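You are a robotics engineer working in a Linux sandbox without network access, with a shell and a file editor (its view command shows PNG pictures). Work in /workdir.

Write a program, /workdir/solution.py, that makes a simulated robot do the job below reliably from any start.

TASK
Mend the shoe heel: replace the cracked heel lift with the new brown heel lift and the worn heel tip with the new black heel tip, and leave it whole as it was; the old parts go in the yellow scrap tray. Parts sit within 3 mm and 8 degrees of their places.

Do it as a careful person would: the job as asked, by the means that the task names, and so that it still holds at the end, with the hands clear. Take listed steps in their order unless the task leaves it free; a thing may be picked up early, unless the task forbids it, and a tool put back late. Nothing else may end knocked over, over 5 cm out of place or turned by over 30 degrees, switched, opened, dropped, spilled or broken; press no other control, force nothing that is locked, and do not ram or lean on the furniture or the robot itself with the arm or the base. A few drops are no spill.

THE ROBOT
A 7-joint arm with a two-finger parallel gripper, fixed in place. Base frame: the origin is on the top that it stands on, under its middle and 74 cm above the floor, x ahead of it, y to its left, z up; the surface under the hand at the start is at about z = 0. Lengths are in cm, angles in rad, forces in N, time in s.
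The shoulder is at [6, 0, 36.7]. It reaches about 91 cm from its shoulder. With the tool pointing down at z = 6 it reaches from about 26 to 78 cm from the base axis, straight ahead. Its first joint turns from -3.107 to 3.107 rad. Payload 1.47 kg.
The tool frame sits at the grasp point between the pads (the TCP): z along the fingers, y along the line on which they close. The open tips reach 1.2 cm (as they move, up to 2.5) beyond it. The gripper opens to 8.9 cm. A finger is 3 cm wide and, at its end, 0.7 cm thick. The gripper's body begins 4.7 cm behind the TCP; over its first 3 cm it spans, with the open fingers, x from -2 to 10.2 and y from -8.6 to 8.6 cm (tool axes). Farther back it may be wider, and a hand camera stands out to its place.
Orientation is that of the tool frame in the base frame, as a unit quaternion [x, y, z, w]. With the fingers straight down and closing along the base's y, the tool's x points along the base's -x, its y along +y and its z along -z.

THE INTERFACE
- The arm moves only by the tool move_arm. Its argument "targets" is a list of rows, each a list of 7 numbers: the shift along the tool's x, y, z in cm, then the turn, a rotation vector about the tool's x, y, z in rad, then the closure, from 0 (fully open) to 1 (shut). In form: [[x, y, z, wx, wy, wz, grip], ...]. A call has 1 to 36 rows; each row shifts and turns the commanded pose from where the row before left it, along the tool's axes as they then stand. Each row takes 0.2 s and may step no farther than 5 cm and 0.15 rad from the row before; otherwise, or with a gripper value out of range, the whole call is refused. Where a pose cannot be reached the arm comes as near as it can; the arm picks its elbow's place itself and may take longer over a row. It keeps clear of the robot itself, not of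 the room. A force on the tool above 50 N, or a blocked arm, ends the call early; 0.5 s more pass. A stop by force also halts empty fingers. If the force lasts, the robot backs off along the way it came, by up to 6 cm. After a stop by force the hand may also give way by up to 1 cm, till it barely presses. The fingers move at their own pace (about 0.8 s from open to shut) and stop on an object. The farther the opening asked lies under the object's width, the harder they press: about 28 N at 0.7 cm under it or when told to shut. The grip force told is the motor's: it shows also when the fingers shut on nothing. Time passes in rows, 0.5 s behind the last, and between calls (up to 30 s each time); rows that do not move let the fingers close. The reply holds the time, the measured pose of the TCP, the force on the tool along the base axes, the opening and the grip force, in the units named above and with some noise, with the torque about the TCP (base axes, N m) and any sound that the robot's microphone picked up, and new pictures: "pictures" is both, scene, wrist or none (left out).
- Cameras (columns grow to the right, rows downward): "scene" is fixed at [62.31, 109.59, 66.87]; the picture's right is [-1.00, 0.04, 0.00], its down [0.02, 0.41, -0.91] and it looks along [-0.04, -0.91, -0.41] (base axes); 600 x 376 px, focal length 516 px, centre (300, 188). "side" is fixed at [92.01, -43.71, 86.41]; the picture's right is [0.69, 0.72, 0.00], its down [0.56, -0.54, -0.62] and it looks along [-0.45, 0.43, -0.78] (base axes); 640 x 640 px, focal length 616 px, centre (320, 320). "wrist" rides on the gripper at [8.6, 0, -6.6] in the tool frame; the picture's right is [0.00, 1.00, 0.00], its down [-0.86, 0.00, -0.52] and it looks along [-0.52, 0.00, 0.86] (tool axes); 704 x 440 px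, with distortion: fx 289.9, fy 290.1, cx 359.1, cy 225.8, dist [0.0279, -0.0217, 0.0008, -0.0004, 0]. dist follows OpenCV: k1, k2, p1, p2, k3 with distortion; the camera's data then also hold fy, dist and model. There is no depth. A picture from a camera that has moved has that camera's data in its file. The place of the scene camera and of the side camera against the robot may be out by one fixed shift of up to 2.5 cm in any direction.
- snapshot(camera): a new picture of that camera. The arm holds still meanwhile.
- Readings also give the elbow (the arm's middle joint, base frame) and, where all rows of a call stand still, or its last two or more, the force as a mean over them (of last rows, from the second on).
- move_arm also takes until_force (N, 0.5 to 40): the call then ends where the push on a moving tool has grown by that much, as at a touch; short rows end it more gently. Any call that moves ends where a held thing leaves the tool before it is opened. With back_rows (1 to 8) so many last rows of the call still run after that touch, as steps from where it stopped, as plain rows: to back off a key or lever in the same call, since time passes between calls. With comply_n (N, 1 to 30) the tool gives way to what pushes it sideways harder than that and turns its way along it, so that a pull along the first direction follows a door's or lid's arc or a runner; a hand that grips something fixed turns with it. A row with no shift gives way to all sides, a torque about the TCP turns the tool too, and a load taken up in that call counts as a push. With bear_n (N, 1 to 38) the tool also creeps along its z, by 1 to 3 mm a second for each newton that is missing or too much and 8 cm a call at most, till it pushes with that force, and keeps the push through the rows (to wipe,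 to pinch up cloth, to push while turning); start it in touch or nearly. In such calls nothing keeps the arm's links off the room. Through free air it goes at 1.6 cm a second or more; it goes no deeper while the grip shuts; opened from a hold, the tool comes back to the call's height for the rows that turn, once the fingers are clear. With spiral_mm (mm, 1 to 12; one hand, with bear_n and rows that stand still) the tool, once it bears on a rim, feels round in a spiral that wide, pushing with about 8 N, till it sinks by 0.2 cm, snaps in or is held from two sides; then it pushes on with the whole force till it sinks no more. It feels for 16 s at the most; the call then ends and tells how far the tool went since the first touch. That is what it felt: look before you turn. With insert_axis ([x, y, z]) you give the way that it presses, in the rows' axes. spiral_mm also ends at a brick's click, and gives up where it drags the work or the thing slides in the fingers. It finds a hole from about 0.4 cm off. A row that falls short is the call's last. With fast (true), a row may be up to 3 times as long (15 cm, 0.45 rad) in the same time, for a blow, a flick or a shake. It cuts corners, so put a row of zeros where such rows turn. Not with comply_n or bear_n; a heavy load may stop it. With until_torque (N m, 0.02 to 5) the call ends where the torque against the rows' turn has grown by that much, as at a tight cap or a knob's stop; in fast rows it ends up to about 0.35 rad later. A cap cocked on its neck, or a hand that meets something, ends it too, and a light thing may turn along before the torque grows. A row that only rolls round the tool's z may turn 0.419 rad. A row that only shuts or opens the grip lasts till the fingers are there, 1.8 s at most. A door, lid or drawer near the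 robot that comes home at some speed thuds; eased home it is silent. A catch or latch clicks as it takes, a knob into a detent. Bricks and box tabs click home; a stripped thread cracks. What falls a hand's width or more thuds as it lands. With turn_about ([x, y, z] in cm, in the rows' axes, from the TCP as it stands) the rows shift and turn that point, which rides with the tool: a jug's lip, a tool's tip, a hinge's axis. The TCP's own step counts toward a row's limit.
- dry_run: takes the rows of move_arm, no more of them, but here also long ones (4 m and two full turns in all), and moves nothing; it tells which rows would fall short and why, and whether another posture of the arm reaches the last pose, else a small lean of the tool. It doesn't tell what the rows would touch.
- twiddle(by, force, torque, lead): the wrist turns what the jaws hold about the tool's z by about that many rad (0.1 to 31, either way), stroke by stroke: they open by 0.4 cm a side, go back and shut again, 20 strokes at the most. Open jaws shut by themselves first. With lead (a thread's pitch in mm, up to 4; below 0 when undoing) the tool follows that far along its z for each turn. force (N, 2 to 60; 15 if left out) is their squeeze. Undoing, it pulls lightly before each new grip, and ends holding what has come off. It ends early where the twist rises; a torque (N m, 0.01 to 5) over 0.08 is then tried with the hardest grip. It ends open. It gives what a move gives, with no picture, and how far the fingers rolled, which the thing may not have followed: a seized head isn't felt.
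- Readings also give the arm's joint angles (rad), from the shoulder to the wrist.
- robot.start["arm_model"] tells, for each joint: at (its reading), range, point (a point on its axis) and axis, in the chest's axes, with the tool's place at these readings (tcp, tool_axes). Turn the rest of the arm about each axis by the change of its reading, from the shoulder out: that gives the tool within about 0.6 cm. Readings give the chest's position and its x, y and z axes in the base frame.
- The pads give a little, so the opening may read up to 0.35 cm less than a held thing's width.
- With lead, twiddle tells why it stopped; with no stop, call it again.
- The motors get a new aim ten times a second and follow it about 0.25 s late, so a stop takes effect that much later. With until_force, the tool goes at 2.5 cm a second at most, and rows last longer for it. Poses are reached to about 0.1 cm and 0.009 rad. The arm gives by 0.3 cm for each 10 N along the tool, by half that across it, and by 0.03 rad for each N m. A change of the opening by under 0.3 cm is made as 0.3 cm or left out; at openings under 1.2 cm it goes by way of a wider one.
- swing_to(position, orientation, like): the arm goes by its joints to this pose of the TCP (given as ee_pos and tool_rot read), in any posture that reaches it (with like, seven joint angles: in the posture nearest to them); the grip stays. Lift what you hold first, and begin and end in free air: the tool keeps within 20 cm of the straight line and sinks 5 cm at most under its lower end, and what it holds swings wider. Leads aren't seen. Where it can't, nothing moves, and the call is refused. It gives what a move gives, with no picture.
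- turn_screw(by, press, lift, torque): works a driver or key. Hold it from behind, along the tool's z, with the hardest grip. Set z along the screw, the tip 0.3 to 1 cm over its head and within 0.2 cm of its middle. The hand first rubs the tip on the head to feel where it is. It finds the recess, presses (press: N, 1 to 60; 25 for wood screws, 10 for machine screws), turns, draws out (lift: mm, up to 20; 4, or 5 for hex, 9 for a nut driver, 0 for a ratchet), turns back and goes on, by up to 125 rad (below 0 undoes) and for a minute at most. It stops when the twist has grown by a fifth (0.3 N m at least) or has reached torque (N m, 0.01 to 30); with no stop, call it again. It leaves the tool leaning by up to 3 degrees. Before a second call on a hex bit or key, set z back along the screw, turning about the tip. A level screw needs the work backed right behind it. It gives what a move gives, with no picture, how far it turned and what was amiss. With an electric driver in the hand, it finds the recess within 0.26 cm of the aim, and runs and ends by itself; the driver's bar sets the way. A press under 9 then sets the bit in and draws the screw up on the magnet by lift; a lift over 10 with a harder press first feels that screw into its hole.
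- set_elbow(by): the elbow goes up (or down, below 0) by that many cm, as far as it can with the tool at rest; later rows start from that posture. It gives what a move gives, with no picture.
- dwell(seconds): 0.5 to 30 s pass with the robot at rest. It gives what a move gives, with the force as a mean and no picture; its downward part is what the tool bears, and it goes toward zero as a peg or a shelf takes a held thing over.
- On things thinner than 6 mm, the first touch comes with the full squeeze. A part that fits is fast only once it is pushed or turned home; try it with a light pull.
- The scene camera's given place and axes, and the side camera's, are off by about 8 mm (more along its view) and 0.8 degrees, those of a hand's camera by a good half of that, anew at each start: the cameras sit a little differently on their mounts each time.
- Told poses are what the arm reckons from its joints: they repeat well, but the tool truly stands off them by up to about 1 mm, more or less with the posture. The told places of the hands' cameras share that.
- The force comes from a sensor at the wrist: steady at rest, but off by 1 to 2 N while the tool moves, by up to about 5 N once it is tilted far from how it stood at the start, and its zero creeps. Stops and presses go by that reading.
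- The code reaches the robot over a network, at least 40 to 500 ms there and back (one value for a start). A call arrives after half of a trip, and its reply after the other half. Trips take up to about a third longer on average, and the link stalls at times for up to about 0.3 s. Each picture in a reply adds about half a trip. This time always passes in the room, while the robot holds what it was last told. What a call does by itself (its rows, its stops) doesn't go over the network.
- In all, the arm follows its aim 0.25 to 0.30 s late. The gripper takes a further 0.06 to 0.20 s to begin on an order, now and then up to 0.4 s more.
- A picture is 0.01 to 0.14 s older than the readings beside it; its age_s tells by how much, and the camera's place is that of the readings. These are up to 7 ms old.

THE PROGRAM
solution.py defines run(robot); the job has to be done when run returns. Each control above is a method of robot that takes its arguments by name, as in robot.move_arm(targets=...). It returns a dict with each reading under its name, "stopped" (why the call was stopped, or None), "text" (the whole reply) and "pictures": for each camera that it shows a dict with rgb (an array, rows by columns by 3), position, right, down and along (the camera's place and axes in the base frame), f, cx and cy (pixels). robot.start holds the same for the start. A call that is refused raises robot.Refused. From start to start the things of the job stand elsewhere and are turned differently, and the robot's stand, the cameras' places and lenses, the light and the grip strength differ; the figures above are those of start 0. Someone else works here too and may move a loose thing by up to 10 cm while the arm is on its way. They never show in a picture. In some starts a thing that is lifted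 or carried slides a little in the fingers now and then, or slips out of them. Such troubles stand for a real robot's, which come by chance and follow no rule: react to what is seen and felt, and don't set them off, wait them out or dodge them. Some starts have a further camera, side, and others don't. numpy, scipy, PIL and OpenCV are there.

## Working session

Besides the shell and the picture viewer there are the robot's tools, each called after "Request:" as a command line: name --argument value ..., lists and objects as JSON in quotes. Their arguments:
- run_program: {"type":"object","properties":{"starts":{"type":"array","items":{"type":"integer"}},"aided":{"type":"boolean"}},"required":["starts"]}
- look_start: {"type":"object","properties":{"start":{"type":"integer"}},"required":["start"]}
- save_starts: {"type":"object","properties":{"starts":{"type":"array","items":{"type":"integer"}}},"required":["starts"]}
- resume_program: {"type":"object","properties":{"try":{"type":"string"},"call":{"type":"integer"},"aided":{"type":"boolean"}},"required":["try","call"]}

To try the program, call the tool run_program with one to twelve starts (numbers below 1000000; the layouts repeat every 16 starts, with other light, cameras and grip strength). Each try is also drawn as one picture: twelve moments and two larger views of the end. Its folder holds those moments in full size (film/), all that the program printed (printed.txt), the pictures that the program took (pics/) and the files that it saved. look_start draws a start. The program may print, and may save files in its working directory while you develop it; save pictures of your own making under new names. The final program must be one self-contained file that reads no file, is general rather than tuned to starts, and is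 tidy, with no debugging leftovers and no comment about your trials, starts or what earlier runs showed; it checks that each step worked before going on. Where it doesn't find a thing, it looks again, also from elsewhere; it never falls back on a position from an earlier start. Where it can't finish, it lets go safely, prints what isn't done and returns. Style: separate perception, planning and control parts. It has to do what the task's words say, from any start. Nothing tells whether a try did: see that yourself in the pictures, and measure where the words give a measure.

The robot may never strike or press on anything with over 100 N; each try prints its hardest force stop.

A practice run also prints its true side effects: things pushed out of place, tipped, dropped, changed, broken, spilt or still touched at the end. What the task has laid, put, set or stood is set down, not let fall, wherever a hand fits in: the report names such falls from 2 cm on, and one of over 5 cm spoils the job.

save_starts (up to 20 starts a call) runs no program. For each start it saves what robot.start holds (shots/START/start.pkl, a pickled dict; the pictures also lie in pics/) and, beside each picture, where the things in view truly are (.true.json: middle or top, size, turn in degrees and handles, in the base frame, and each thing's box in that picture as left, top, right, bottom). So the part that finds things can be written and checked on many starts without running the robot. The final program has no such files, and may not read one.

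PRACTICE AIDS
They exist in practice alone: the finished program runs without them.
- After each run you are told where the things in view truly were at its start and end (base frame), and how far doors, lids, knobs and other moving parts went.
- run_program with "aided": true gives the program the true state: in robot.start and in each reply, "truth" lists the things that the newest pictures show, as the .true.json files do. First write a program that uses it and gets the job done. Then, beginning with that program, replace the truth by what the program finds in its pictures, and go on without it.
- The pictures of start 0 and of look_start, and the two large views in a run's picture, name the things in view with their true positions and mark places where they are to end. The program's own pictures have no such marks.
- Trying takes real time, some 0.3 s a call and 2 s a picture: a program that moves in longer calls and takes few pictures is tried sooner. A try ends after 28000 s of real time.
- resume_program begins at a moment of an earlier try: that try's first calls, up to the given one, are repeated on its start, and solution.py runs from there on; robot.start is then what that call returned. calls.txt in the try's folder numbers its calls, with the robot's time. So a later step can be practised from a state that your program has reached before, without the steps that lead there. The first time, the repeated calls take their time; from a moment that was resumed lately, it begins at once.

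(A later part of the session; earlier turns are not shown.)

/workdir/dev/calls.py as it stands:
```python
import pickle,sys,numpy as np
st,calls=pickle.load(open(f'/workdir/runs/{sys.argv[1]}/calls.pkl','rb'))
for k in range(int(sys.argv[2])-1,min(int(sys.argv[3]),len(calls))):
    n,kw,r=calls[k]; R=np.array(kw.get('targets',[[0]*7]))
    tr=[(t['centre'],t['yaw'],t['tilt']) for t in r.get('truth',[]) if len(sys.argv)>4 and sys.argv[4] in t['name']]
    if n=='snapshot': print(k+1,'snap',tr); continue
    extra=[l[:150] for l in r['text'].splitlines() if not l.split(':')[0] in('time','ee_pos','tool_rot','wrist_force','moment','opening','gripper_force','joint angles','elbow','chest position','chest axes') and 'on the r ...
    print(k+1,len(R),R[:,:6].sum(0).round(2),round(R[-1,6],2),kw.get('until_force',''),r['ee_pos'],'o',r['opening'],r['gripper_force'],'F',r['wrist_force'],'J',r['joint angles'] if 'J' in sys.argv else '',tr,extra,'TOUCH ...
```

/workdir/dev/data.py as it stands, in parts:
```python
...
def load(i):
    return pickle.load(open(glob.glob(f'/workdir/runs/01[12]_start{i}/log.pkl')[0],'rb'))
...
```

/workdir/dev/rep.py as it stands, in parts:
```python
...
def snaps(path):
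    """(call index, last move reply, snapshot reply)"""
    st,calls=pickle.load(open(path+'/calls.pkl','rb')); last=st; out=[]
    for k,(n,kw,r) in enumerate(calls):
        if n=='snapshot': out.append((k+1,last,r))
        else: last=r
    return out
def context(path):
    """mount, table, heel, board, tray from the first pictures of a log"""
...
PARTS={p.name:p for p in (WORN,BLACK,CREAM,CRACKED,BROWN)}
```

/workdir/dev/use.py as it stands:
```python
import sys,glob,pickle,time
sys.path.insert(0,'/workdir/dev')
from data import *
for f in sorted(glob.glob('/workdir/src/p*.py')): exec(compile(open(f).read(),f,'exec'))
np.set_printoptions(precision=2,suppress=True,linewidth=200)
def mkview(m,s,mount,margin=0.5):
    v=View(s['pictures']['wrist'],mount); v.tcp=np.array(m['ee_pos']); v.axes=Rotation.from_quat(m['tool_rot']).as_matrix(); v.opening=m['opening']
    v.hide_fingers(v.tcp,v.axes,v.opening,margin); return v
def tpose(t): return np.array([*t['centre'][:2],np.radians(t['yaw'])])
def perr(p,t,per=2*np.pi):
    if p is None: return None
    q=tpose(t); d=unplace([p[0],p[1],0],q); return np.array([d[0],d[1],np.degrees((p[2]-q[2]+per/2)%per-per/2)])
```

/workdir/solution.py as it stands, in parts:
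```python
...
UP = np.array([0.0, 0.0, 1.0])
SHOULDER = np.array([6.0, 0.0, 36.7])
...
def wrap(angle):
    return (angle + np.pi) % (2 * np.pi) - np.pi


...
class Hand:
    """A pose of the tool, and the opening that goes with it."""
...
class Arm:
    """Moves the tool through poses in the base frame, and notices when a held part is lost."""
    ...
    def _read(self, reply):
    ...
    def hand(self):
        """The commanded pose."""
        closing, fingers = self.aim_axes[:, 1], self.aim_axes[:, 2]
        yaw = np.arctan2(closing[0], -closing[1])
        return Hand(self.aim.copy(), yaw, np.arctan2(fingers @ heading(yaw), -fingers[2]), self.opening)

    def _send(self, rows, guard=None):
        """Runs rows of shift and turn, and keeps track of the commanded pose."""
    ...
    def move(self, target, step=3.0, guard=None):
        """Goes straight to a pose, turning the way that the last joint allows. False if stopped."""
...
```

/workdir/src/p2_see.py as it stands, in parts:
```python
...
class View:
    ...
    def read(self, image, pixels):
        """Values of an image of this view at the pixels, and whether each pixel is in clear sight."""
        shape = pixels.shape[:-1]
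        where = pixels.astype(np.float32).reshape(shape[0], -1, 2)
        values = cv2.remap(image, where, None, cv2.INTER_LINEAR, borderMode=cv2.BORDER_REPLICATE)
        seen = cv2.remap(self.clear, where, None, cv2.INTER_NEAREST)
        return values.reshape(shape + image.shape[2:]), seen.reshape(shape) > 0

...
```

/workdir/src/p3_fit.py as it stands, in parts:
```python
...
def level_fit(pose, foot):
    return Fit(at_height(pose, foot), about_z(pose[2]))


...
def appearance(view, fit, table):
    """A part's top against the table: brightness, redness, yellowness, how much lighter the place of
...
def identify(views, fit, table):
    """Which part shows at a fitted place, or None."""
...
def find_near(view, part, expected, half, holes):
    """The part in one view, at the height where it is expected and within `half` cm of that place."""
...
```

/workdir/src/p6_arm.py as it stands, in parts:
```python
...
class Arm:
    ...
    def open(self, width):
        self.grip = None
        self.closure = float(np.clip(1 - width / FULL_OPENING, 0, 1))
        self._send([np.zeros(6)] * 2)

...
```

```bash
cd /workdir; cat > dev/elbow.py <<'E'
import pickle,sys,numpy as np
from scipy.spatial.transform import Rotation
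np.set_printoptions(precision=2,suppress=True,linewidth=200)
def swivel(r):
    A=Rotation.from_quat(r['tool_rot']).as_matrix(); S=np.array([6,0,36.7]); w=np.array(r['ee_pos'])-24.7*A[:,2]-S; w/=np.linalg.norm(w); e=np.array(r['elbow'])-S; e-=w*(e@w)
    up=np.array([0,0,1.])-w*w[2]; up/=np.linalg.norm(up); return np.degrees(np.arctan2(e@np.cross(w,up),e@up))
if __name__=='__main__':
  for run in sys.argv[1:]:
    st,calls=pickle.load(open(f'/workdir/runs/{run}/calls.pkl','rb')); p=None
    for k,(n,kw,r) in enumerate(calls):
        if 'elbow' not in r: continue
        J=np.array(r['joint angles'])
        if p is None or abs(J[2]-p)>0.45: print(run[-2:],k+1,r['ee_pos'],J,r['elbow'],round(swivel(r))); p=J[2]
E
python dev/elbow.py 015_start34 016_start55 015_start41 018_start16; python dev/calls.py 018_start16 62 67 black J | cut -c1-200
```

```text
34 1 [45.99, -5.67, 33.13] [-1.67 -0.91  1.17  2.2   0.82  1.46  2.32] [12.91, 21.3, 56.38] -55
34 5 [62.02, -1.58, 36.01] [-2.25 -0.61  1.89  1.55  0.58  1.41  1.16] [21.2, 11.0, 59.81] -37
34 41 [57.9, 2.11, 22.1] [-2.51 -0.35  2.51  1.99  0.27  0.89 -2.88] [19.22, 5.8, 62.69] -13
34 43 [56.03, -0.88, 19.57] [-1.99 -0.87  1.78  2.02  0.97  1.13  1.21] [20.11, 18.89, 54.93] -50
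34 51 [55.59, -0.6, 19.02] [-2.41 -0.38  2.37  2.1   0.37  0.79 -2.3 ] [19.1, 6.82, 62.5] -16
34 66 [45.35, 11.35, 19.02] [-1.36 -0.57  1.62  2.4   0.78  0.88  0.21] [7.81, 16.72, 61.3] -34
34 67 [45.39, 11.34, 4.07] [-1.84 -0.8   2.24  2.33  1.24  0.64 -0.08] [16.1, 21.4, 54.71] -41
34 71 [45.36, 11.31, 19.08] [-1.36 -0.58  1.62  2.4   0.79  0.89  0.2 ] [7.7, 17.01, 61.11] -35
34 73 [67.95, -1.37, 19.0] [-2.44 -0.98  2.08  1.48  0.88  1.22  0.29] [28.58, 13.0, 51.01] -49
34 86 [61.07, 4.3, 19.01] [-2.53 -0.52  2.54  1.86  0.37  0.88 -2.76] [22.61, 8.0, 60.1] -18
34 96 [64.07, -15.06, 19.05] [-2.54 -1.09  1.87  1.56  1.07  1.31  1.4 ] [30.9, 10.91, 48.91] -60
34 109 [36.88, 1.63, 18.96] [-1.19 -0.93  1.29  2.7   1.03  1.11  0.8 ] [2.31, 22.99, 55.3] -51
34 110 [36.86, 1.68, 4.1] [-1.64 -0.93  2.01  2.63  1.57  0.81  0.53] [12.4, 24.52, 52.29] -55
34 114 [36.85, 1.64, 19.04] [-1.18 -0.91  1.28  2.71  1.02  1.09  0.81] [2.11, 22.48, 55.79] -50
34 116 [35.85, 1.96, 18.98] [-0.5  -0.4   0.62  2.81  0.36  0.69 -2.96] [0.89, 6.29, 65.4] -13
34 138 [43.51, 12.33, 18.98] [-1.26  0.64  1.59  2.44 -0.85  0.92 -1.7 ] [16.31, -14.92, 60.33] 38
34 142 [44.98, 11.6, 5.46] [-0.44  0.55  0.61  2.4  -0.84  0.41  1.4 ] [24.38, -5.3, 59.49] 22
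34 149 [45.02, 11.59, 18.98] [-0.96  0.08  1.25  2.45 -0.12  0.67  0.87] [12.3, -0.4, 65.81] 4
34 150 [68.54, -1.77, 18.9] [-0.53  0.8   0.69  1.48 -0.55  1.06  1.06] [28.21, -9.22, 54.3] 30
34 160 [55.6, 21.67, 18.94] [-0.59  0.89  1.24  1.86 -0.94  1.14 -1.06] [28.5, -9.21, 53.89] 50
34 172 [68.44, -1.86, 19.03] [-0.53  0.79  0.69  1.48 -0.55  1.07  1.06] [28.11, -9.19, 54.41] 30
34 207 [58.12, 1.72, 22.09] [-1.09  0.88  1.38  1.92 -0.95  1.21 -2.08] [21.4, -18.19, 54.49] 52
55 1 [38.44, -1.57, 39.63] [ 1.25 -0.99 -0.83  2.27 -0.67  1.64 -2.49] [2.61, -22.69, 55.69] 55
55 42 [34.45, -35.93, 22.09] [ 0.44  0.63 -1.45  2.19  0.76  1.01  1.75] [24.21, 2.81, 60.1] -37
55 45 [36.68, -32.98, 4.55] [ 0.12  0.84 -0.87  2.2   1.14  0.68  1.26] [30.28, -1.19, 53.9] -41
55 49 [36.64, -32.95, 18.94] [ 0.46  0.57 -1.34  2.25  0.74  0.89  1.5 ] [23.4, 3.01, 60.6] -34
55 54 [46.81, -36.72, 18.98] [-0.07  0.56 -0.76  1.87  0.48  0.9  -0.27] [24.5, -4.81, 59.49] -23
55 83 [34.7, -36.02, 22.0] [ 0.42  0.59 -1.42  2.19  0.72  0.99  1.78] [23.49, 2.11, 60.71] -35
55 86 [33.48, -39.72, 4.26] [-0.2   0.81 -0.73  2.09  0.97  0.62  0.7 ] [28.7, -8.22, 54.1] -35
55 92 [33.1, -39.44, 18.99] [ 0.17  0.59 -1.22  2.15  0.72  0.91  1.47] [24.29, -1.79, 60.11] -33
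55 95 [57.54, -34.49, 19.0] [-0.34  0.67 -0.33  1.53  0.24  0.98 -1.52] [26.39, -8.92, 56.49] -13
55 134 [21.07, -27.09, 30.02] [-1.41 -0.56  0.31  2.61  0.19  1.08  1.27] [5.69, 11.28, 64.19] -10
55 143 [59.51, -41.97, 30.14] [-1.04  0.99  0.91  0.85 -0.72  1.54 -0.42] [22.9, -20.62, 50.01] 43
55 223 [19.07, -29.05, 5.8] [-1.53  0.28  0.26  2.74 -0.53  0.14 -2.08] [7.81, -13.0, 63.4] 7
55 263 [30.26, -19.51, 18.97] [-1.36 -0.38  0.74  2.77  0.4   0.69 -2.97] [7.92, 7.79, 65.39] -14
55 266 [30.72, -21.01, 19.0] [-1.94 -0.74  1.28  2.67  0.91  0.96 -0.1 ] [17.51, 15.59, 59.32] -41
55 267 [30.64, -21.09, 5.49] [-2.53 -0.72  2.07  2.61  1.39  0.63 -0.4 ] [26.1, 8.48, 56.99] -42
55 274 [30.67, -21.0, 18.93] [-1.94 -0.73  1.28  2.67  0.9   0.95 -0.11] [17.29, 15.29, 59.59] -40
55 275 [47.2, -37.05, 18.89] [-2.98 -0.78  2.06  1.81  0.8   1.06 -0.44] [28.88, -1.11, 55.69] -41
55 307 [34.72, -35.89, 22.05] [-2.69 -1.03  1.53  2.15  1.09  1.31  1.56] [30.81, 6.19, 51.92] -62
41 1 [45.43, -22.42, 38.07] [-0.61 -0.08  0.09  1.98  0.01  1.25  2.62] [8.61, -1.21, 66.3] -1
41 15 [56.81, -12.88, 18.53] [ 0.23  0.41 -0.51  1.99  0.28  0.81  1.64] [22.21, 1.11, 61.71] -12
41 52 [57.17, -11.82, 18.99] [ 0.66  0.6  -0.99  1.96  0.64  0.93  0.12] [23.7, 8.09, 59.21] -30
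41 81 [40.36, -8.72, 22.07] [ 1.54  0.83 -1.85  2.54  0.91  1.11  1.99] [11.7, 20.48, 57.52] -47
41 84 [38.97, -12.05, 4.72] [ 0.82  0.71 -0.96  2.52  1.32  0.58  1.12] [23.79, 12.62, 57.0] -39
41 88 [39.01, -12.05, 19.01] [ 1.46  0.62 -1.78  2.59  0.82  0.89  1.44] [12.78, 15.43, 61.32] -35
41 93 [56.81, 0.07, 18.99] [ 0.61  0.38 -0.64  2.06  0.32  0.8  -1.83] [19.91, 5.9, 62.31] -14
41 107 [32.95, 11.49, 3.83] [ 0.64  0.34 -0.06  2.78  0.72  0.02 -1.32] [18.01, 8.49, 62.6] -6
41 111 [32.99, 11.5, 19.05] [ 0.94 -0.42 -0.59  2.83 -0.37  0.7  -0.51] [3.62, -8.31, 65.2] 13
41 117 [33.3, 11.22, 5.53] [ 0.57  0.25 -0.09  2.83  0.35  0.07  0.51] [16.51, 6.2, 63.8] -3
41 125 [57.43, -12.43, 18.99] [ 0.31  0.44 -0.59  1.97  0.33  0.83  0.31] [22.49, 2.2, 61.4] -15
41 175 [44.55, 11.85, 18.94] [ 0.41  0.01 -0.11  2.47  0.    0.66 -1.76] [11.3, 1.69, 65.9] 0
16 1 [40.89, 20.01, 19.06] [-1.09 -0.31  1.62  2.45  0.47  0.74 -0.35] [6.29, 10.58, 64.5] -19
16 4 [40.89, 19.95, 6.33] [-1.8  -0.54  2.44  2.42  0.88  0.45 -1.14] [13.5, 17.29, 59.81] -24
16 182 [48.52, 15.6, 19.0] [-1.81 -0.6   1.9   2.13  0.96  1.22  0.61] [15.08, 16.2, 59.91] -34
62 8 [-0.71 -1.73 -0.   -0.37  0.17  0.79] 0.27  [40.84, 20.59, 5.91] o 6.44 0.0 F [-0.1, -0.2, 0.3] J [-1.585, -0.677, 2.403, 2.368, 2.768, 0.136, -1.895] [([43.4, 20.8, 0.5], -131.0, 0)] ["joints al
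63 7 [ 0.    0.    3.12  0.    0.   -0.  ] 0.27  [42.46, 20.78, 3.18] o 6.44 0.1 F [0.0, -0.3, 0.4] J [-1.597, -0.817, 2.421, 2.314, 2.677, 0.208, -1.733] [([43.4, 20.8, 0.5], -131.0, 0)] ["joints all
64 13 [-0.6  -0.    1.04  0.    0.   -0.  ] 0.27 3.0 [42.46, 20.81, 2.48] o 6.44 0.1 F [-0.4, 0.1, 0.7] J [-1.597, -0.843, 2.426, 2.306, 2.683, 0.222, -1.723] [([43.4, 20.8, 0.5], -131.0, 0)] ["joints
65 2 [ 0.18  0.   -0.31 -0.    0.    0.  ] 0.27  [42.45, 20.73, 2.8] o 6.44 0.0 F [0.1, -0.3, 0.4] J [-1.593, -0.833, 2.421, 2.311, 2.676, 0.218, -1.723] [([43.4, 20.8, 0.5], -131.0, 0)] ["joints allo
66 2 [0. 0. 0. 0. 0. 0.] 1.0  [42.36, 20.78, 2.93] o 4.97 0.4 F [0.1, -0.1, -0.8] J [-1.587, -0.829, 2.417, 2.318, 2.681, 0.222, -1.723] [([44.1, 21.0, 0.4], -132.0, 1)] ['mean force: [-0.46, -0.22, 1
67 6 [-0.   -0.   -2.31 -0.01  0.   -0.  ] 1.0  [41.34, 20.7, 4.98] o 0.0 22.4 F [-0.2, 0.1, 0.4] J [-1.531, -0.756, 2.381, 2.363, 2.66, 0.178, -1.719] [([44.4, 21.2, 0.5], -133.0, 0)] ["joints allow 
```

```bash
cd /workdir; cat > dev/ex11.py <<'E'

def run(robot):
    arm=Arm(robot); orig=arm._read
    def rd(r):
        orig(r); A=arm.axes; S=SHOULDER; w=arm.tcp-24.7*A[:,2]-S; w/=np.linalg.norm(w); e=np.array(r['elbow'])-S; e-=w*(e@w)
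        up=UP-w*w[2]; up/=np.linalg.norm(up); print(' ',r['time'],r['ee_pos'],r['joint angles'],round(np.degrees(np.arctan2(e@np.cross(w,up),e@up))),[l[:100] for l in r['text'].splitlines() if l.startswith(('out','stop','the'))])
    arm._read=rd
    def roll(a,step):
        n=int(np.ceil(abs(a)/step)); arm._send([np.r_[0,0,0,0,0,a/n]]*n+[np.zeros(6)])
    def go(p): h=arm.hand; arm.move(Hand(np.array(p,float),h.yaw))
    print('rolls'); roll(-2.5,0.4); roll(-2.5,0.4); roll(2.5,0.14); roll(-2.5,0.3); roll(2.5,0.3)
    print('shifts'); go((60,0,33)); roll(2,0.4); roll(-2,0.4); go((40,25,33)); go((40,-15,33)); go((65,0,22)); go((36,10,19)); go((60,0,33))
    print('elbow'); arm._read(robot.set_elbow(by=15.0))
    print('mixed'); go((45,0,33)); arm.move(Hand(np.array([45.,0,33]),arm.hand.yaw-2.5)); go((62,0,33))
    print('swing'); h=arm.hand
    try: arm._read(robot.swing_to(position=h.tcp.tolist(),orientation=Rotation.from_matrix(h.axes).as_quat().tolist(),like=[0,0.3,0,2,0,1,float(wrap(-h.yaw))]))
    except robot.Refused as e: print(e)
E
cat src/p[1-6]*.py dev/ex11.py > solution.py
```

```text
(no output)
```

Request:
run_program --starts '[0]' --aided true

```text
start 0: the program ran to its end; ended at 49 s after 18 calls; force stops 0; side effects: none; picture: runs/019_start0/film.png
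truly, at the start (base frame, cm): beige heel lift middle [57.2, -4.9, 10.1], turned 135.0 degrees; brown heel lift middle [57.0, 5.2, 0.5], turned -22.0 degrees; cream heel lift middle [57.2, -4.9, 11.9], turned 135.0 degrees; black heel tip middle [40.9, 20.0, 0.5], turned -127.0 degrees; cracked heel lift middle [57.2, -4.9, 11.0], turned 135.0 degrees; worn heel tip middle [57.2, -4.9, 12.8], turned 135.0 degrees; heel scrap top [41.5, -3.0, 0.4], turned 135.0 degrees; leaflet middle [31.4, -36.1, 13.3], turned 122.0 degrees; yellow scrap tray middle [41.5, -3.0, 1.3], turned 135.0 degrees
truly, at the end (base frame, cm): beige heel lift middle [57.2, -4.9, 10.1], turned 135.0 degrees; brown heel lift middle [57.0, 5.2, 0.5], turned -22.0 degrees; cream heel lift middle [57.2, -4.9, 11.9], turned 135.0 degrees; black heel tip middle [40.9, 20.0, 0.5], turned -127.0 degrees; cracked heel lift middle [57.2, -4.9, 11.0], turned 135.0 degrees; worn heel tip middle [57.2, -4.9, 12.8], turned 135.0 degrees; heel scrap top [41.5, -3.0, 0.4], turned 135.0 degrees; yellow scrap tray middle [41.5, -3.0, 1.3], turned 135.0 degrees
rolls
  2.2 [46.72, -22.04, 33.03] [-0.463, -0.021, -0.031, 2.056, -0.002, 1.108, 0.143] 0 []
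  4.4 [46.69, -22.08, 33.07] [-0.417, -0.024, -0.08, 2.059, 0.0, 1.105, -2.356] 0 []
  8.8 [46.77, -22.09, 33.0] [-0.421, -0.019, -0.075, 2.053, -0.002, 1.108, 0.145] 0 []
  11.5 [46.71, -22.01, 33.05] [-0.377, -0.026, -0.117, 2.061, -0.002, 1.103, -2.354] 0 []
  14.1 [46.69, -22.03, 33.04] [-0.387, -0.021, -0.106, 2.056, -0.003, 1.11, 0.15] 0 []
shifts
  16.7 [60.0, 0.08, 32.92] [-0.192, 0.241, 0.216, 1.74, -0.054, 1.169, 0.681] 3 []
  18.5 [60.01, 0.08, 32.94] [-0.003, 0.23, 0.005, 1.745, -0.002, 1.162, 2.648] 0 []
  20.4 [60.01, 0.05, 32.94] [-0.152, 0.236, 0.169, 1.742, -0.04, 1.168, 0.67] 2 []
  23.4 [39.92, 25.13, 32.97] [0.073, -0.183, 0.532, 2.203, 0.105, 1.1, 1.194] -6 []
  27.0 [39.9, -14.95, 32.99] [-0.258, -0.337, -0.145, 2.368, -0.051, 1.108, 0.272] 3 []
  30.0 [65.01, -0.01, 21.91] [-0.03, 0.51, 0.035, 1.667, -0.019, 0.967, 0.654] 1 []
  33.0 [35.94, 10.0, 18.98] [0.157, -0.278, 0.176, 2.768, 0.082, 0.648, 0.904] -3 []
  35.9 [59.96, -0.01, 33.04] [-0.012, 0.23, 0.012, 1.744, -0.002, 1.168, 0.644] 0 []
elbow
  36.8 [59.93, 0.03, 33.04] [-0.01, 0.23, 0.012, 1.745, -0.002, 1.168, 0.644] 0 ['out of reach, approached as far as the arm can: row 1']
mixed
  38.6 [44.95, 0.02, 32.93] [-0.012, -0.267, 0.01, 2.313, 0.005, 1.096, 0.641] 0 []
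  43.4 [44.97, 0.01, 32.98] [-0.318, -0.283, 0.295, 2.313, 0.091, 1.098, 3.065] -5 []
  45.6 [61.94, 0.02, 33.0] [-2.283, -0.527, 2.053, 1.628, 0.483, 1.283, 2.826] -29 []
swing
  49.3 [61.95, 0.0, 33.0] [0.311, 0.316, -0.363, 1.651, 0.119, 1.196, 3.065] -7 []
```

```bash
cd /workdir/dev; cp keep016.py ../solution.py; python - <<'E'
import pickle,glob,numpy as np
from elbow import swivel
np.set_printoptions(precision=2,suppress=True,linewidth=200)
for p in sorted(glob.glob('/workdir/runs/01[56]*')):
    st,calls=pickle.load(open(p+'/calls.pkl','rb')); R=[r for n,k,r in calls if 'elbow' in r]; sw=np.array([swivel(r) for r in R])
    print(p[-2:],st['ee_pos'],np.array(st['joint angles']),round(swivel(st)),'|',np.array(R[0]['joint angles']),'| sw',np.round(sw[:6]).astype(int),'max',round(np.abs(sw).max()))
E
python calls.py 015_start34 1 3 x J | cut -c1-220
```

```text
32 [38.91, -28.5, 34.6] [-0.81 -0.12  0.09  2.12  0.01  1.14  2.42] -1 | [-0.81 -0.12  0.09  2.12  0.01  1.14  2.42] | sw [-1 -1 -2 -4  0  3] max 19
33 [44.35, -22.25, 30.93] [-0.32 -0.07 -0.2   2.17 -0.02  1.04  2.63] 1 | [-0.32 -0.07 -0.2   2.17 -0.02  1.04  2.63] | sw [ 1  1 -3 -6  1  1] max 30
34 [45.99, -5.67, 33.13] [-1.67 -0.91  1.17  2.2   0.82  1.46  2.32] -55 | [-1.67 -0.91  1.17  2.2   0.82  1.46  2.32] | sw [-55 -54 -26 -37  -4 -20] max 62
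35 [35.02, -26.48, 33.3] [-0.85 -0.26  0.1   2.29  0.03  1.11  2.38] -2 | [-0.85 -0.26  0.1   2.29  0.03  1.11  2.38] | sw [-2 -2 -4 -3 -3  0] max 22
36 [41.72, 20.0, 37.07] [ 1.06 -0.26 -0.5   2.15 -0.13  1.22 -2.52] 8 | [ 1.06 -0.26 -0.5   2.15 -0.13  1.22 -2.52] | sw [ 8  4  4  0  3 -1] max 32
37 [40.43, -22.53, 34.74] [-0.73 -0.21  0.14  2.2   0.03  1.15  2.54] -2 | [-0.73 -0.21  0.14  2.2   0.03  1.15  2.54] | sw [-2 -2 -2  1 -3  1] max 36
38 [36.08, -28.18, 33.08] [-0.87 -0.19  0.12  2.23  0.02  1.1   2.37] -2 | [-0.87 -0.19  0.12  2.23  0.02  1.1   2.37] | sw [-2 -1 -1 -4  3  6] max 22
39 [34.16, -34.09, 38.28] [-0.93 -0.12  0.04  2.01  0.01  1.25  2.26] 0 | [-0.93 -0.12  0.04  2.01  0.01  1.25  2.26] | sw [ 0  2  0  1  0 -5] max 23
40 [45.48, -8.68, 38.17] [-1.72 -0.83  1.09  2.09  0.71  1.53  2.31] -51 | [-1.72 -0.83  1.09  2.09  0.71  1.53  2.31] | sw [-51 -15 -13 -11  -3   5] max 51
41 [45.43, -22.42, 38.07] [-0.61 -0.08  0.09  1.98  0.01  1.25  2.62] -1 | [-0.61 -0.08  0.09  1.98  0.01  1.25  2.62] | sw [-1  1 -1  3  4 -4] max 47
42 [46.02, -5.03, 38.72] [-1.64 -0.85  1.08  2.08  0.72  1.56  2.39] -52 | [-1.64 -0.85  1.08  2.08  0.72  1.56  2.39] | sw [-52 -27 -28 -16  -7   2] max 54
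43 [38.98, 24.92, 35.09] [ 0.68 -0.2  -0.03  2.19 -0.01  1.16 -2.49] 0 | [ 0.68 -0.2  -0.03  2.19 -0.01  1.16 -2.49] | sw [ 0  0 -1 -1 -1 -2] max 35
44 [42.47, -18.38, 37.93] [-0.89 -0.25  0.38  2.13  0.1   1.24  2.59] -6 | [-0.89 -0.25  0.38  2.13  0.1   1.24  2.59] | sw [-6 -3  3 -6  3  6] max 21
45 [42.6, 32.29, 32.13] [ 0.6   0.07  0.12  1.98 -0.01  1.09 -2.41] 0 | [ 0.6   0.07  0.12  1.98 -0.01  1.09 -2.41] | sw [0 0 1 1 0 0] max 17
46 [43.02, -17.1, 33.89] [-1.05 -0.26  0.57  2.23  0.15  1.13  2.58] -9 | [-1.05 -0.26  0.57  2.23  0.15  1.13  2.58] | sw [-9 -9 -4  6 -7  6] max 41
47 [26.3, 40.79, 36.64] [ 1.02 -0.07  0.09  2.    0.01  1.21 -2.04] 0 | [ 1.02 -0.07  0.09  2.    0.01  1.21 -2.04] | sw [ 0 -2 -4  1  3 -4] max 161
48 [39.38, -24.34, 34.45] [-0.65 -0.2   0.02  2.2   0.    1.14  2.51] 0 | [-0.65 -0.2   0.02  2.2   0.    1.14  2.51] | sw [ 0  0  1 -3  5  7] max 20
49 [37.23, -33.18, 33.37] [-0.84 -0.05  0.03  2.08  0.    1.11  2.32] 0 | [-0.84 -0.05  0.03  2.08  0.    1.11  2.32] | sw [ 0  0  1  3  5 13] max 25
50 [26.26, 26.35, 31.21] [ 0.79 -0.46  0.12  2.52  0.06  1.08 -2.28] -3 | [ 0.79 -0.46  0.12  2.52  0.06  1.08 -2.28] | sw [-3 -4  0  0  3  1] max 33
51 [41.03, 34.18, 36.65] [ 0.65  0.04  0.13  1.88 -0.01  1.22 -2.36] 1 | [ 0.65  0.04  0.13  1.88 -0.01  1.22 -2.36] | sw [ 1  0  0  0 -1  0] max 22
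52 [41.35, -14.12, 37.93] [-0.74 -0.35  0.32  2.22  0.11  1.25  2.66] -7 | [-0.74 -0.35  0.32  2.22  0.11  1.25  2.66] | sw [-7 -4 -1 -5  0 -1] max 17
53 [34.04, -24.71, 36.51] [-0.87 -0.35  0.13  2.28  0.05  1.21  2.37] -3 | [-0.87 -0.35  0.13  2.28  0.05  1.21  2.37] | sw [-3 -3  1 -5  0  0] max 34
55 [38.44, -1.57, 39.63] [ 1.25 -0.99 -0.83  2.27 -0.67  1.64 -2.49] 55 | [ 1.25 -0.99 -0.83  2.27 -0.67  1.64 -2.49] | sw [55 20  8 -7  5 -7] max 62
56 [45.53, -7.96, 31.41] [-1.75 -0.94  1.2   2.22  0.86  1.45  2.24] -56 | [-1.75 -0.94  1.2   2.22  0.86  1.45  2.24] | sw [-56 -56 -19 -16 -13  -4] max 56
1 2 [0. 0. 0. 0. 0. 0.] 0.0  [45.99, -5.67, 33.13] o 8.88 0.1 F [0.1, 0.1, 0.1] J [-1.667, -0.908, 1.171, 2.197, 0.82, 1.457, 2.323] [] ['mean force: [-0.01, 0.02, 0.07]', "joints allow a turn about the tool's z of: [0.8
2 3 [ 0.   -0.   -2.87  0.   -0.    0.  ] 0.0  [45.96, -5.68, 35.99] o 8.88 0.0 F [0.5, -0.2, 0.0] J [-1.663, -0.887, 1.119, 2.138, 0.777, 1.515, 2.34] [] ["joints allow a turn about the tool's z of: [1.047, -5.934]"] 
3 14 [-3.06 -7.52  0.01 -0.    0.   -1.58] 0.0  [54.09, -9.69, 36.01] o 8.88 0.0 F [0.2, 0.5, -0.5] J [-1.995, -0.398, 1.604, 1.869, 0.417, 1.283, 1.049] [] ["joints allow a turn about the tool's z of: [2.443, -4.363]"] 
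```

```bash
cd /workdir/dev; python - <<'E'
import pickle,glob,re,numpy as np
for p in sorted(glob.glob('/workdir/runs/01[56]*')):
    st,calls=pickle.load(open(p+'/calls.pkl','rb')); out=[]
    for k,(n,kw,r) in enumerate(calls):
        for l in r.get('text','').splitlines():
            if l.startswith('heard'): out.append(f"{k+1}:{l[7:]} F{calls[k-1][2].get('wrist_force',[0,0,0])[2]} g{calls[k-1][2].get('gripper_force')}")
    N=open(p+'/notes.txt').read(); print(p[-2:],out,re.findall(r'feel_heel -> (\S+)',N))
E
cat > t21.py <<'E'
from rep import *
import re,collections
D=collections.defaultdict(list)
for path in sorted(glob.glob('/workdir/runs/01[56]*')):
    c=context(path); S={k:(m,s) for k,m,s in snaps(path)}
    for l in open(path+'/notes.txt'):
        if 'view_heel ->' in l:
            m,s=S[int(l[1:].split()[0])]; v=mkview(m,s,c['mount'],0.15)
            T=[t for t in s['truth'] if 'centre' in t and np.hypot(*(t['centre'][:2]-c['heel'][:2]))<1 and t['name'] in PARTS]; t=max(T,key=lambda t:t['centre'][2]); p=PARTS[t['name']]
            row={}
            for q in PARTS.values():
                f=find_near(v,q,level_fit(c['heel'],13.2-0.9*(q.level+1)),0.8,False); i=identify([v],f,c['table']); row[q]=(f.support,i)
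                if q is p: a=appearance(v,f,c['table']); e=np.hypot(*(f.pose-c['heel'])[:2])
            D[p.name].append((row[p][0],e,*a,row[p][1] is p,max([s_ for q,(s_,i) in row.items() if q is not p and i is q],default=0)))
for n,R in D.items(): print(n,len(R),'sup,err,light,red,yel,wear,holes,idok,false\n',np.percentile(np.array(R,float),[0,50,100],axis=0),np.mean(np.array(R,float)[:,7]))
E
python t21.py
```

```text
32 ['38:pop F-16.2 g27.2', '174:snap F24.1 g22.3'] ['13.21', '13.34', '13.21']
33 ['38:pop F-11.8 g27.9', '171:snap F18.7 g21.8'] ['13.14', '13.25', '13.15']
34 ['38:pop F-15.0 g27.4', '196:snap F28.0 g22.4'] ['13.21', '13.32', '13.20']
35 ['39:pop F-14.8 g27.2'] ['13.20']
36 ['38:pop F-8.9 g27.3', '178:snap F18.8 g22.2'] ['13.21', '13.33', '13.22']
37 ['39:pop F-18.4 g27.4', '196:snap F24.2 g21.9'] ['13.21', '13.34', '13.22']
38 ['37:pop F-9.9 g27.2', '188:snap F15.4 g21.9'] ['13.18', '13.32', '13.21']
39 ['36:pop F-9.6 g27.1'] ['13.19']
40 ['37:pop F-10.4 g27.4'] ['13.22']
41 ['36:pop F-9.2 g27.1', '208:snap F24.7 g22.1'] ['13.21', '13.31', '13.22']
42 ['37:pop F-12.2 g27.5', '198:snap F23.3 g21.7'] ['13.33', '13.46', '13.34']
43 ['40:pop F-13.4 g27.7', '198:snap F22.9 g21.8'] ['13.17', '13.28', '13.18']
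44 ['38:pop F-13.6 g27.5', '178:snap F26.4 g22.4'] ['13.22', '13.34', '13.21']
45 ['39:pop F-6.6 g27.1', '203:snap F21.6 g22.1'] ['13.24', '13.35', '13.24']
46 ['41:pop F-16.5 g27.0', '202:snap F18.7 g21.9'] ['13.15', '13.25', '13.14']
47 ['38:pop F-12.6 g27.5', '162:thud F0.1 g28.0'] ['13.26']
48 ['37:pop F-8.7 g27.7', '171:snap F19.0 g21.9'] ['13.20', '13.32', '13.19']
49 ['36:pop F-4.6 g27.4', '207:snap F21.1 g22.0'] ['13.27', '13.37', '13.25']
50 ['41:pop F-12.9 g27.0', '195:snap F18.6 g21.8'] ['13.25', '13.36', '13.25']
51 ['39:pop F-15.1 g27.7', '182:snap F18.4 g22.0'] ['13.20', '13.36', '13.21']
52 ['38:pop F-10.4 g28.0'] ['13.31']
53 ['37:pop F-11.6 g27.7', '203:snap F26.2 g21.8'] ['13.23', '13.35', '13.24']
55 ['39:pop F-11.4 g26.9', '296:snap F25.2 g21.7'] ['13.23', '13.32', '13.19']
56 ['38:pop F-9.8 g27.7', '191:snap F23.9 g22.2'] ['13.19', '13.32', '13.22']
worn heel tip 24 sup,err,light,red,yel,wear,holes,idok,false
 [[ 0.8   0.01 -0.89 -0.01 -0.04  0.25  0.07  0.    0.  ]
 [ 1.    0.02 -0.68  0.   -0.02  0.51  0.09  1.    0.  ]
 [ 1.    0.05 -0.56  0.02  0.    0.66  0.11  1.    1.  ]] 0.9583333333333334
cream heel lift 44 sup,err,light,red,yel,wear,holes,idok,false
 [[ 0.84  0.01 -0.39  0.03  0.07 -0.59  0.55  1.    0.  ]
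 [ 0.96  0.05 -0.2   0.04  0.1  -0.34  0.71  1.    0.  ]
 [ 1.    0.12  0.02  0.06  0.12 -0.21  0.88  1.    0.  ]] 1.0
cracked heel lift 24 sup,err,light,red,yel,wear,holes,idok,false
 [[ 0.89  0.03 -0.93  0.01 -0.03 -0.71  0.5   1.    0.  ]
 [ 0.95  0.06 -0.76  0.02 -0.02 -0.49  0.65  1.    0.  ]
 [ 1.    0.13 -0.62  0.03 -0.   -0.31  0.85  1.    0.36]] 1.0
brown heel lift 23 sup,err,light,red,yel,wear,holes,idok,false
 [[ 0.71  0.01 -1.21  0.3   0.12 -0.59  0.51  1.    0.  ]
 [ 0.93  0.06 -1.04  0.34  0.17 -0.33  0.79  1.    0.  ]
 [ 0.98  0.1  -0.83  0.39  0.23 -0.18  0.98  1.    0.  ]] 1.0
black heel tip 38 sup,err,light,red,yel,wear,holes,idok,false
 [[ 0.89  0.   -1.63 -0.04 -0.12 -0.49  0.05  1.    0.  ]
 [ 1.    0.03 -1.32 -0.02 -0.1  -0.21  0.08  1.    0.52]
 [ 1.    0.1  -1.02 -0.   -0.08 -0.03  0.1   1.    0.59]] 1.0
```

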